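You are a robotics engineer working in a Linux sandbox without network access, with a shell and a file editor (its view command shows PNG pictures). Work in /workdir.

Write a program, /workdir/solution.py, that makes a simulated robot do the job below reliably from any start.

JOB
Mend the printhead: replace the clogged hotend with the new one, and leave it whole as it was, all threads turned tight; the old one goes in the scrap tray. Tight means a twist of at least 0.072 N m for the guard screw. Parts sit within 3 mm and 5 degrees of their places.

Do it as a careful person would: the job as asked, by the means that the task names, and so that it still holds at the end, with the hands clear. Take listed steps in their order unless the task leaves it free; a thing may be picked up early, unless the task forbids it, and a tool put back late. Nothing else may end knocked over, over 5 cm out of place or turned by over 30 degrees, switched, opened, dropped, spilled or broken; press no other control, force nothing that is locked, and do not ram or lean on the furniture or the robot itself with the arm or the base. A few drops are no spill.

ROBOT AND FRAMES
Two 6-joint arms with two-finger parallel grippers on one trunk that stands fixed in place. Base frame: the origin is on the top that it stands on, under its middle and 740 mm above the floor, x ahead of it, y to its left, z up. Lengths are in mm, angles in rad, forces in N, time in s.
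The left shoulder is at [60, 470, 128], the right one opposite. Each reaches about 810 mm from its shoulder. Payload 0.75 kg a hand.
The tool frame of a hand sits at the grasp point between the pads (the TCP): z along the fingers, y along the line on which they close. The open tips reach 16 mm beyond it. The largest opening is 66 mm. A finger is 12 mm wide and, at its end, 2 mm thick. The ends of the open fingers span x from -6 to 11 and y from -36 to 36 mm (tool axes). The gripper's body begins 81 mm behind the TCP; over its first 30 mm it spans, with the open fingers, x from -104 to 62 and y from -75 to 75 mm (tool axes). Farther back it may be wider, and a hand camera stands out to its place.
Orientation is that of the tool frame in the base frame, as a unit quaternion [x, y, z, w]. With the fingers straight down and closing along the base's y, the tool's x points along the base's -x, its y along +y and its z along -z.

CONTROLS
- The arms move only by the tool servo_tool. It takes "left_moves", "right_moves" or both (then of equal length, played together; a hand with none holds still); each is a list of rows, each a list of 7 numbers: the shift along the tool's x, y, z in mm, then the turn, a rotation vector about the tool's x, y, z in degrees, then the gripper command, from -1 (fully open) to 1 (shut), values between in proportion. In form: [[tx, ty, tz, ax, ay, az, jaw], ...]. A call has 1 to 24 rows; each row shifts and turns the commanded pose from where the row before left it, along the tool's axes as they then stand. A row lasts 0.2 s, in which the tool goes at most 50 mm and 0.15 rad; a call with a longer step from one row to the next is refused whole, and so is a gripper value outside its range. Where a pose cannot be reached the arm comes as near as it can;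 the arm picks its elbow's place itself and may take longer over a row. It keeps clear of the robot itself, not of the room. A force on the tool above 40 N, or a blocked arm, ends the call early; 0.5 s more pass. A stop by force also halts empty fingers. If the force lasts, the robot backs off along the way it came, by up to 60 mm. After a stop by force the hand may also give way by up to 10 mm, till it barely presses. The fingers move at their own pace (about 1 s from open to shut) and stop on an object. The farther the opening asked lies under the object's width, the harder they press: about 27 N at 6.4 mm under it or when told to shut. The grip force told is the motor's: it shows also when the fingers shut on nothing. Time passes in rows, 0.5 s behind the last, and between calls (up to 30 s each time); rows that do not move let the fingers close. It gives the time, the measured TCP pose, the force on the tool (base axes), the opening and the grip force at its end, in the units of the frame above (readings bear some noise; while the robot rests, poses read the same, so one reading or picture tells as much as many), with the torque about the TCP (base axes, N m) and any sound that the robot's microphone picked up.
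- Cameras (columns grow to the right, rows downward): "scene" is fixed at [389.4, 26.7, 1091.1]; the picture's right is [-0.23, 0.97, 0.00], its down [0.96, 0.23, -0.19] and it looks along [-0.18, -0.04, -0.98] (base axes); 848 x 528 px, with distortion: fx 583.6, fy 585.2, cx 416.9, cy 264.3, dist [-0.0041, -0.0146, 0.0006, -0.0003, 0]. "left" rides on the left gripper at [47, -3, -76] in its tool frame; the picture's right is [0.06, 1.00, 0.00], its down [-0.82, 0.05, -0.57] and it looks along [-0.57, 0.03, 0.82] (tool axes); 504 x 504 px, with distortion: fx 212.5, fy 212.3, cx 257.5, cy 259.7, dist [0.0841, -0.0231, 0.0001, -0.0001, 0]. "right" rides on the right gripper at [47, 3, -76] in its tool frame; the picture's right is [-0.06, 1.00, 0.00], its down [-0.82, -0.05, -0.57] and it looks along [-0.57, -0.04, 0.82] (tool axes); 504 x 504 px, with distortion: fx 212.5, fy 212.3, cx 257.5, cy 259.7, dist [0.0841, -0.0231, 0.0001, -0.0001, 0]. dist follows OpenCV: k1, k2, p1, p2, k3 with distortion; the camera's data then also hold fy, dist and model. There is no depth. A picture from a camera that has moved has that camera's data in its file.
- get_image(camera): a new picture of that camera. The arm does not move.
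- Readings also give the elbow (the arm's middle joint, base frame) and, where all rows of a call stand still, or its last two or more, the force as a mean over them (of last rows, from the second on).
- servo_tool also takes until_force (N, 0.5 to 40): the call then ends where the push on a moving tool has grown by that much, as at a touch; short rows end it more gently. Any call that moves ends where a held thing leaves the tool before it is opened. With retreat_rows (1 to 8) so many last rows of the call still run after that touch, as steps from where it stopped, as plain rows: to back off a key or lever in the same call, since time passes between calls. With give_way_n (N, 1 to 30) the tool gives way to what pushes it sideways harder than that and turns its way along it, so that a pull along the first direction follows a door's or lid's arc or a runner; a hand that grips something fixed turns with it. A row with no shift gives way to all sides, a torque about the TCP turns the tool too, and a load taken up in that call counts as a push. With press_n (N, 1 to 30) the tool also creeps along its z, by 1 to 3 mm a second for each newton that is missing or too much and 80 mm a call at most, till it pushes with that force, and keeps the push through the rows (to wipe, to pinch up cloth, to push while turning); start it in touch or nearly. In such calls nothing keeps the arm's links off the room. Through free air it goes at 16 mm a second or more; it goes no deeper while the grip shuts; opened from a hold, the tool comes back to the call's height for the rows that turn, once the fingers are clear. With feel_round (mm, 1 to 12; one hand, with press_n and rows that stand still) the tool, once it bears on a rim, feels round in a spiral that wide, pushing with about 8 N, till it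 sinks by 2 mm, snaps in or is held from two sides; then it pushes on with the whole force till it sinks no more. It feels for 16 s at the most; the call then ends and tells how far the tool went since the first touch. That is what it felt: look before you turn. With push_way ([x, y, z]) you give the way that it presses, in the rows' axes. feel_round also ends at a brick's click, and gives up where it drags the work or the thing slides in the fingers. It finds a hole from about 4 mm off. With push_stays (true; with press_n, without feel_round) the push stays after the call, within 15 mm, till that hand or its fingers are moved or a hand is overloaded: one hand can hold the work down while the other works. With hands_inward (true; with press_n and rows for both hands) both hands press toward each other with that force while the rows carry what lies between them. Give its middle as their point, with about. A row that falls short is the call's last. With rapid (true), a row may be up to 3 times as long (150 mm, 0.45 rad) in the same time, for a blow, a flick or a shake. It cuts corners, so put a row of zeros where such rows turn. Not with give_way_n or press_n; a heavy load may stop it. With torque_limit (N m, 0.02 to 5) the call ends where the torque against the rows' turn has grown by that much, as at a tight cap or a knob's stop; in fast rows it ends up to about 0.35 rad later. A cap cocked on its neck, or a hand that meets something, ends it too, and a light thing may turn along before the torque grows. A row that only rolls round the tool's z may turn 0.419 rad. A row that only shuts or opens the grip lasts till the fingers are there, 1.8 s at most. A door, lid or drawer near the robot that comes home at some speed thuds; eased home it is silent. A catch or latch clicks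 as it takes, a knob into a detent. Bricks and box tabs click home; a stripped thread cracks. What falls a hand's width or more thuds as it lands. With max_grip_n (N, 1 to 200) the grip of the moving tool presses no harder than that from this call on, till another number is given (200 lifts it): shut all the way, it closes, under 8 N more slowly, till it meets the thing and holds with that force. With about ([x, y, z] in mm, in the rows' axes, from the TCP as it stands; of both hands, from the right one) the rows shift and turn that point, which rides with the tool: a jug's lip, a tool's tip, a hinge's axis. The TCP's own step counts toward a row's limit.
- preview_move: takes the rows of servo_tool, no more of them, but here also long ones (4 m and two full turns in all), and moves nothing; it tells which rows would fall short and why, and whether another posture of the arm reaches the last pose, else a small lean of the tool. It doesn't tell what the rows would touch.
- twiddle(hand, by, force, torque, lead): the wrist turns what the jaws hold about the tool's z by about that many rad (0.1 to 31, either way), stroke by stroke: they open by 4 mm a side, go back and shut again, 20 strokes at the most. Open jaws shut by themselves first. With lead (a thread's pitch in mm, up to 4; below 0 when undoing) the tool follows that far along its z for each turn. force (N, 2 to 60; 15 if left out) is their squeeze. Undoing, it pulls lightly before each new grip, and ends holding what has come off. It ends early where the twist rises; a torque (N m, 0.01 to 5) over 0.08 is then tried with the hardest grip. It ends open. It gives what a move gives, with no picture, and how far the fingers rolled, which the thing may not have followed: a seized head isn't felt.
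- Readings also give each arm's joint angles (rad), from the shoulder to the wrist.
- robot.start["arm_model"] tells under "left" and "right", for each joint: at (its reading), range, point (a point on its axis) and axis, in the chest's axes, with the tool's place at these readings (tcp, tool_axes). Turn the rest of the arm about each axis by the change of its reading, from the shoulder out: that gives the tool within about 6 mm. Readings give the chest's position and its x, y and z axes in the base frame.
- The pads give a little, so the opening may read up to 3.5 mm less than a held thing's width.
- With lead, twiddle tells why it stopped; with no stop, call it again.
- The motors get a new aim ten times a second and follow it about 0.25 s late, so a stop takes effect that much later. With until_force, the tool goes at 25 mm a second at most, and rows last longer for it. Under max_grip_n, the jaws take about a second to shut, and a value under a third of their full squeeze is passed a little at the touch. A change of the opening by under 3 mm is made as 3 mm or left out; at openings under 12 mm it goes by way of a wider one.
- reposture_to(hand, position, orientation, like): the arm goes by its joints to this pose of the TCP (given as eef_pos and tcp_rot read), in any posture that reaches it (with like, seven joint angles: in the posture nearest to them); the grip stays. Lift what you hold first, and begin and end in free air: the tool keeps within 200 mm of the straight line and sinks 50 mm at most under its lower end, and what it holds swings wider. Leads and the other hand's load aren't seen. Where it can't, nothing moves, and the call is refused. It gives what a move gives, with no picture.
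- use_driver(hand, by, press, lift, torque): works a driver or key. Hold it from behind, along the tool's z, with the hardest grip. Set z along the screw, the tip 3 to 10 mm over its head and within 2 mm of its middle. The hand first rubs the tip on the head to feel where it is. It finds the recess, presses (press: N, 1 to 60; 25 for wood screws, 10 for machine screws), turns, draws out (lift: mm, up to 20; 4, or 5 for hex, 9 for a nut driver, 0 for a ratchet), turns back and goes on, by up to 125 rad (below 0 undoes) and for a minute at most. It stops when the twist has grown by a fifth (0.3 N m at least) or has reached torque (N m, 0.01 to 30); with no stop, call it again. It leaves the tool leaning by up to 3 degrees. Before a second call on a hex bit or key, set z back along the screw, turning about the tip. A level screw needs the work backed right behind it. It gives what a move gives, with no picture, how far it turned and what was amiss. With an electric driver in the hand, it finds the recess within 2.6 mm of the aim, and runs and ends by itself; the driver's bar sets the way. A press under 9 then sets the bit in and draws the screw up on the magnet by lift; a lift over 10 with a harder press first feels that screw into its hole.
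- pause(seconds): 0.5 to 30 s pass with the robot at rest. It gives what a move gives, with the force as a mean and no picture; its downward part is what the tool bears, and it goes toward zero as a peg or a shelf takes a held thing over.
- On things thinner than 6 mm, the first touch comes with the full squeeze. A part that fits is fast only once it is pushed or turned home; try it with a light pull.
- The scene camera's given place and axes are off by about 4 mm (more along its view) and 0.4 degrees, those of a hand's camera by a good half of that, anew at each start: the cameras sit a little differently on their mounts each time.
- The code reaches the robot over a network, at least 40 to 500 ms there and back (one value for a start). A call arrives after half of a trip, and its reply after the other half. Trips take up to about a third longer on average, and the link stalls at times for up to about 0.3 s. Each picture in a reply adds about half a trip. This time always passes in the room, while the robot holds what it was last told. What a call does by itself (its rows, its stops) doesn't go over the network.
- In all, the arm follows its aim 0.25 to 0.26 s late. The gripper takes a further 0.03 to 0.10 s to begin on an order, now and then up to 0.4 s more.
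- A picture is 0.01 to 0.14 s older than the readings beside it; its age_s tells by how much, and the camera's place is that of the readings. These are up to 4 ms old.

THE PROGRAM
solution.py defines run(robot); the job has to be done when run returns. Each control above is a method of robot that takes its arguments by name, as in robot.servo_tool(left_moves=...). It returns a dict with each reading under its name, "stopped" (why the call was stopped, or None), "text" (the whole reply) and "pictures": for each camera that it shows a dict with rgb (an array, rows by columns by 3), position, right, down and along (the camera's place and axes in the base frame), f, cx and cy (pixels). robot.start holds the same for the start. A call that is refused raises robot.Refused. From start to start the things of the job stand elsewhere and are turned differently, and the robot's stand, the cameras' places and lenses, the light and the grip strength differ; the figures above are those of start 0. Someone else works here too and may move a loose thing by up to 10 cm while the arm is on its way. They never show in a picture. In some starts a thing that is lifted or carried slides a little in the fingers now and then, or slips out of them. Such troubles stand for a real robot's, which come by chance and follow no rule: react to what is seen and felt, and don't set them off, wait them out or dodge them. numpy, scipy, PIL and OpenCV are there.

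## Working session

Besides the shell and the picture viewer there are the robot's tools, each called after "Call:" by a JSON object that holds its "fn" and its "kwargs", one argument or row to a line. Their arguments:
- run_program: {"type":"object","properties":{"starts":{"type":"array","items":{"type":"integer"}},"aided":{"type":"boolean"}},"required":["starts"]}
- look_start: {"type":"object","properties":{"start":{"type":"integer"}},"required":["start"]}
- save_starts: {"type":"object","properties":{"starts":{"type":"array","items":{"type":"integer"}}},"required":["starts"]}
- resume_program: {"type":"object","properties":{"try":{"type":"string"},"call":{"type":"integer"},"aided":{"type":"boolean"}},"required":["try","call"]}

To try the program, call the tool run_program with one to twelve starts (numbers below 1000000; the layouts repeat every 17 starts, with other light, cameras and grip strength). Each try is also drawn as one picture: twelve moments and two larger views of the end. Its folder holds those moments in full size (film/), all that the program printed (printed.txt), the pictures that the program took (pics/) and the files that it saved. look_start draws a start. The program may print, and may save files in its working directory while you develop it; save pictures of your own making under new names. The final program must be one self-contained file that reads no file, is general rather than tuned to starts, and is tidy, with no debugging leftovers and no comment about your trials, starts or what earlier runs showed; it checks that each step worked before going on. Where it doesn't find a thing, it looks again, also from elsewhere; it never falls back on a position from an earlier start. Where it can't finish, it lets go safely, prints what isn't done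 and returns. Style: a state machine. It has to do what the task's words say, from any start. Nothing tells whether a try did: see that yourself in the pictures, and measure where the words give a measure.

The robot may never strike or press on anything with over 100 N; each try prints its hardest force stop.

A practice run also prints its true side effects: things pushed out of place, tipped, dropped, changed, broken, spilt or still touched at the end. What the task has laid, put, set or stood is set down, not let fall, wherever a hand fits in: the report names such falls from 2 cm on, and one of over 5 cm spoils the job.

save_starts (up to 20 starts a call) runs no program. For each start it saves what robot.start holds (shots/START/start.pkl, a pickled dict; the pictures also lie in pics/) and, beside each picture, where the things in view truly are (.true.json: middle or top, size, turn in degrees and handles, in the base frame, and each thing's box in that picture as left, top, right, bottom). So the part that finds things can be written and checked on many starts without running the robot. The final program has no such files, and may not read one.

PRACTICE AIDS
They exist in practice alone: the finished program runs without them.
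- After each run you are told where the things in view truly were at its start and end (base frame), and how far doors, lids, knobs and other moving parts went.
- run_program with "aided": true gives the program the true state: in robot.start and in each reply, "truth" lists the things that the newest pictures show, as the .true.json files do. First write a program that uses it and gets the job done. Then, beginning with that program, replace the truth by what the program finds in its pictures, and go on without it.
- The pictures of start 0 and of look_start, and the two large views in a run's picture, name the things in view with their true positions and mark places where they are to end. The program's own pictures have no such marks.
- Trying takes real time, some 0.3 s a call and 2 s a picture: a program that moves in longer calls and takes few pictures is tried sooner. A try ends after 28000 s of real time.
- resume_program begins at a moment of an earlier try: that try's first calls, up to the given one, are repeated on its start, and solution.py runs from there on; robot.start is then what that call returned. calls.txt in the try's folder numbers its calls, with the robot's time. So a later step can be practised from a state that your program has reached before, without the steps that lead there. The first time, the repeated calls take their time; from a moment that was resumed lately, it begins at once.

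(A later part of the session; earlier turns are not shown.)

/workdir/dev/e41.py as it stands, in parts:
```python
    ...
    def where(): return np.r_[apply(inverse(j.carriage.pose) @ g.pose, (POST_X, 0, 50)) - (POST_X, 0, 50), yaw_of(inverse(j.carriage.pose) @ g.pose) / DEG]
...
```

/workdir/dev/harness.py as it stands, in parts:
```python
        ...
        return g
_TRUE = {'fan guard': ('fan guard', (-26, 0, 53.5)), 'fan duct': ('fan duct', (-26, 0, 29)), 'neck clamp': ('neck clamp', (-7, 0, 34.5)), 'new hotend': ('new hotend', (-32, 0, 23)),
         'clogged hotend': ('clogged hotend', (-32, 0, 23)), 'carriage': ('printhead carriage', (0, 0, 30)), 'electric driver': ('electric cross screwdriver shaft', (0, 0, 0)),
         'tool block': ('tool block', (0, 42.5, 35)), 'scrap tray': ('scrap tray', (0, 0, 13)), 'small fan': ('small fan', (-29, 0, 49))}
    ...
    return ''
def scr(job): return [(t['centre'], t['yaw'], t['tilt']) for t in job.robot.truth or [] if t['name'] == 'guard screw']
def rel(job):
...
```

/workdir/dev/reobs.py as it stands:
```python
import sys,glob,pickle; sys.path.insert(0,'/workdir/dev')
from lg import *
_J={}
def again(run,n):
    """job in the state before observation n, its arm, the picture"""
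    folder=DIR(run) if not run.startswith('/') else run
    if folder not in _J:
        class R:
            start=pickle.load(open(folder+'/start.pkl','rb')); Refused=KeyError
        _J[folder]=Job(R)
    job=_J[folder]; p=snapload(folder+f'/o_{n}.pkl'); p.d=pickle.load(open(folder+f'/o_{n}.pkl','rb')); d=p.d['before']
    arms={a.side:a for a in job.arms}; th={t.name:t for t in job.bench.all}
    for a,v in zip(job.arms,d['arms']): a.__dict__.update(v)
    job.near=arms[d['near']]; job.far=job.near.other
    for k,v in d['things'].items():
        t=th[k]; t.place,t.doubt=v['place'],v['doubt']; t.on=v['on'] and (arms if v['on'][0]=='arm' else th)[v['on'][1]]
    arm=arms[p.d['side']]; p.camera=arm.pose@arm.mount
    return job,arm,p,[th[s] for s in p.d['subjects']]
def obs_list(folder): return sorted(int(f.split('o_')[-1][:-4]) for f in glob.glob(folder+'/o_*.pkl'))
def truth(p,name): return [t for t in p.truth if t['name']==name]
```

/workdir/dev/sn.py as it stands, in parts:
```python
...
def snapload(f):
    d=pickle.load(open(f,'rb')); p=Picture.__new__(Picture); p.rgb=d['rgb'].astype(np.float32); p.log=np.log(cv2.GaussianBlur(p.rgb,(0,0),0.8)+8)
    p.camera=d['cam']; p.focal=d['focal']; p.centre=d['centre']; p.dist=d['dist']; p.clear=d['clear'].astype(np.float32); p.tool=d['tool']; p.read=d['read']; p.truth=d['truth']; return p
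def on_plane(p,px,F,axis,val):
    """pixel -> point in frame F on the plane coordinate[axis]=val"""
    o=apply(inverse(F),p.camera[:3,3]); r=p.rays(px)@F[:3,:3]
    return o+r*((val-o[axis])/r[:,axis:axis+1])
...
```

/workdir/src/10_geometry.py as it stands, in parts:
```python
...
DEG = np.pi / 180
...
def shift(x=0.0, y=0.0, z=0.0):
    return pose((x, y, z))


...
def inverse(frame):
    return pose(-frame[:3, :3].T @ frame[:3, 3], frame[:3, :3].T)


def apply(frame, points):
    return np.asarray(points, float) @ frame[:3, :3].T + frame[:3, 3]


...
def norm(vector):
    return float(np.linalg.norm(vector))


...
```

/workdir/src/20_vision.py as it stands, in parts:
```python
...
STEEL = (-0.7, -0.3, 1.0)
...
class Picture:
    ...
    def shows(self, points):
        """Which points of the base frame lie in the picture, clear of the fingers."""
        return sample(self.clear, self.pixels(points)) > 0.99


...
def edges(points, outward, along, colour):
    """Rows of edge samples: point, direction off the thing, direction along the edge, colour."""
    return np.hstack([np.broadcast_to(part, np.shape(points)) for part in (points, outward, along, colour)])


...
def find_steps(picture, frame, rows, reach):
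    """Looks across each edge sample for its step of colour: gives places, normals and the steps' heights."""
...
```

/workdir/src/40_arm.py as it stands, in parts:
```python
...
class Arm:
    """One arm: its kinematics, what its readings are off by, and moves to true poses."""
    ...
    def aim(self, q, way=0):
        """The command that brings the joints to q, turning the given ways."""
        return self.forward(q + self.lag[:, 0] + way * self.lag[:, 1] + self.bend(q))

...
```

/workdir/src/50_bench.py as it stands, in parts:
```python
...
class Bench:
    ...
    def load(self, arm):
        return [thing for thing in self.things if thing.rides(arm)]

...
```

View /tmp/a.png

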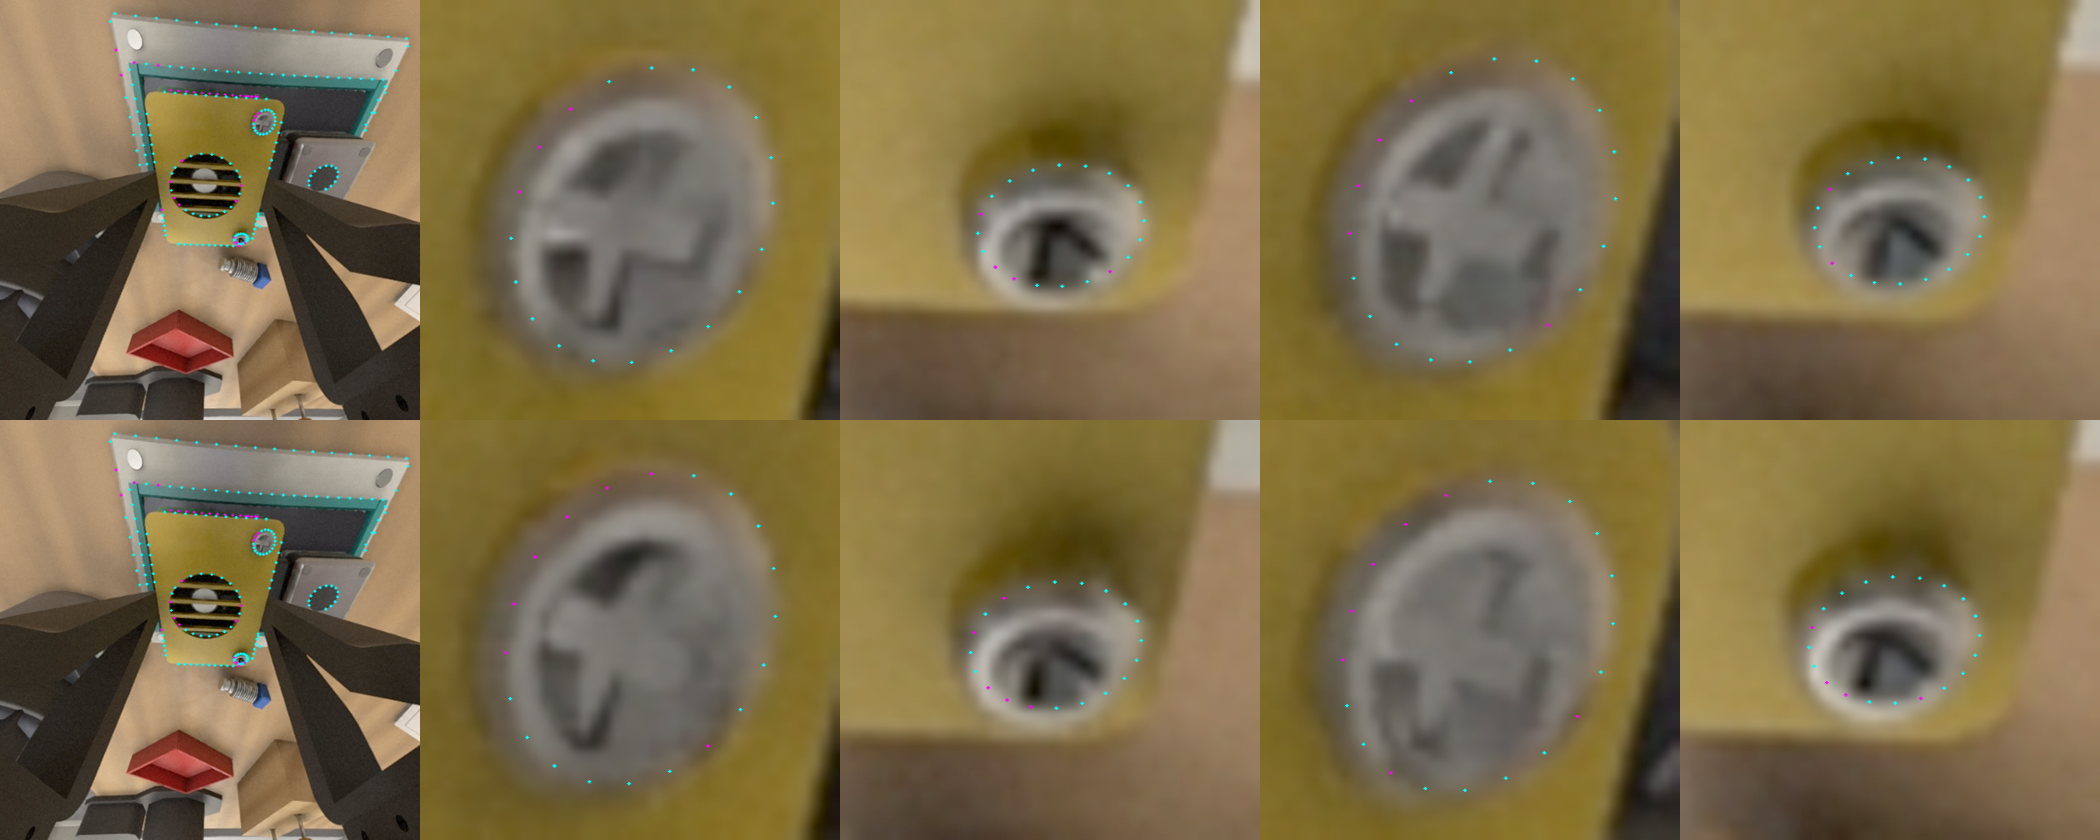

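```bash
cd /workdir
cat > /tmp/t2.py <<'E'
from reobs import *
import re
# edge places round screws that are known to stand on their posts, by view angle and side
rows=[]
for folder in sorted(glob.glob('/workdir/runs/06[67]_start*')+glob.glob('/workdir/runs/074*')):
    for n in obs_list(folder):
        p=snapload(folder+f'/o_{n}.pkl'); d=pickle.load(open(folder+f'/o_{n}.pkl','rb'))
        if 'carriage' not in d['drawn'] or 'fan guard' not in d['drawn']: continue
        c=truth(p,'printhead carriage'); 
        if not c: continue
        C=d['placed']['carriage']; sg=1 if abs(c[0]['yaw']+90)<20 else -1
        for t in truth(p,'guard screw'):
            r=(np.array(t['centre'])-np.array(c[0]['centre'])*(1,1,0))*(sg,sg,1)
            if t['tilt'] or abs(r[0]+7)>.5 or abs(abs(r[1])-30)>.5 or r[2] not in (54,58): continue
            F=C@shift(-7,30*np.sign(r[1]),r[2]-54); eye=apply(inverse(F),p.camera[:3,3])-(0,0,60)
            if norm(eye)>175 or not p.shows(apply(F,[(0,0,60),(6,0,60),(-6,0,60),(0,6,60),(0,-6,60)])).all(): continue
            if d['before']['things']['electric driver']['on']: continue
            az=np.arctan2(eye[1],eye[0]); ang=az+np.arange(8)*np.pi/4; ring=np.c_[np.cos(ang),np.sin(ang)]
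            E=edges(np.c_[ring*4.4,np.full(8,59.7)],np.c_[ring,np.zeros(8)],np.cross(np.c_[ring,np.zeros(8)],Z),STEEL)
            spot,nrm,h=find_steps(p,inverse(p.camera)@F,E,3.0); P=on_plane(p,spot,F,2,59.7)
            rows.append((np.arctan2(norm(eye[:2]),eye[2])/DEG,norm(eye),*np.where(h>.12,(P[:,:2]*ring).sum(1),np.nan)))
R=np.array(rows)
for a,b in ((0,15),(15,25),(25,35),(35,45),(45,60)):
    m=(R[:,0]>=a)&(R[:,0]<b)
    if m.any(): print(a,b,m.sum(),'d%.0f'%R[m,1].mean(),np.nanmedian(R[m,2:],0),np.nanstd(R[m,2:],0))
E
PYTHONPATH=$PYTHONPATH:/workdir/dev python3 /tmp/t2.py
```

```text
0 15 69 d112 [3.96 3.87 3.77 3.82 4.21 4.26 4.19 4.3 ] [0.41 0.38 0.32 0.29 0.39 0.57 0.55 0.51]
15 25 40 d119 [4.43 4.27 4.17 4.08 4.17 4.18 4.41 4.45] [0.39 0.44 0.39 0.58 0.54 0.66 0.37 0.46]
25 35 62 d140 [4.09 3.59 4.25 4.23 3.83 4.25 4.48 4.36] [0.68 0.62 0.39 0.66 0.49 0.6  0.49 0.39]
35 45 68 d114 [4.06 3.51 3.76 4.49 4.6  4.31 4.55 4.35] [0.63 0.56 0.42 0.41 0.74 0.68 0.33 0.45]
45 60 22 d143 [3.76 3.27 3.89 4.61 4.97 4.86 4.42 4.26] [0.77 0.66 0.51 0.74 0.96 0.66 0.56 1.04]
```

```bash
cd /workdir && ls && wc -l src/*.py
```

```text
__pycache__
dev
pics
runs
shots
show.py
solution.py
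src
start0
    98 src/10_geometry.py
   342 src/20_vision.py
   165 src/30_shapes.py
   306 src/40_arm.py
   336 src/50_bench.py
   924 src/60_job.py
  2171 total
```

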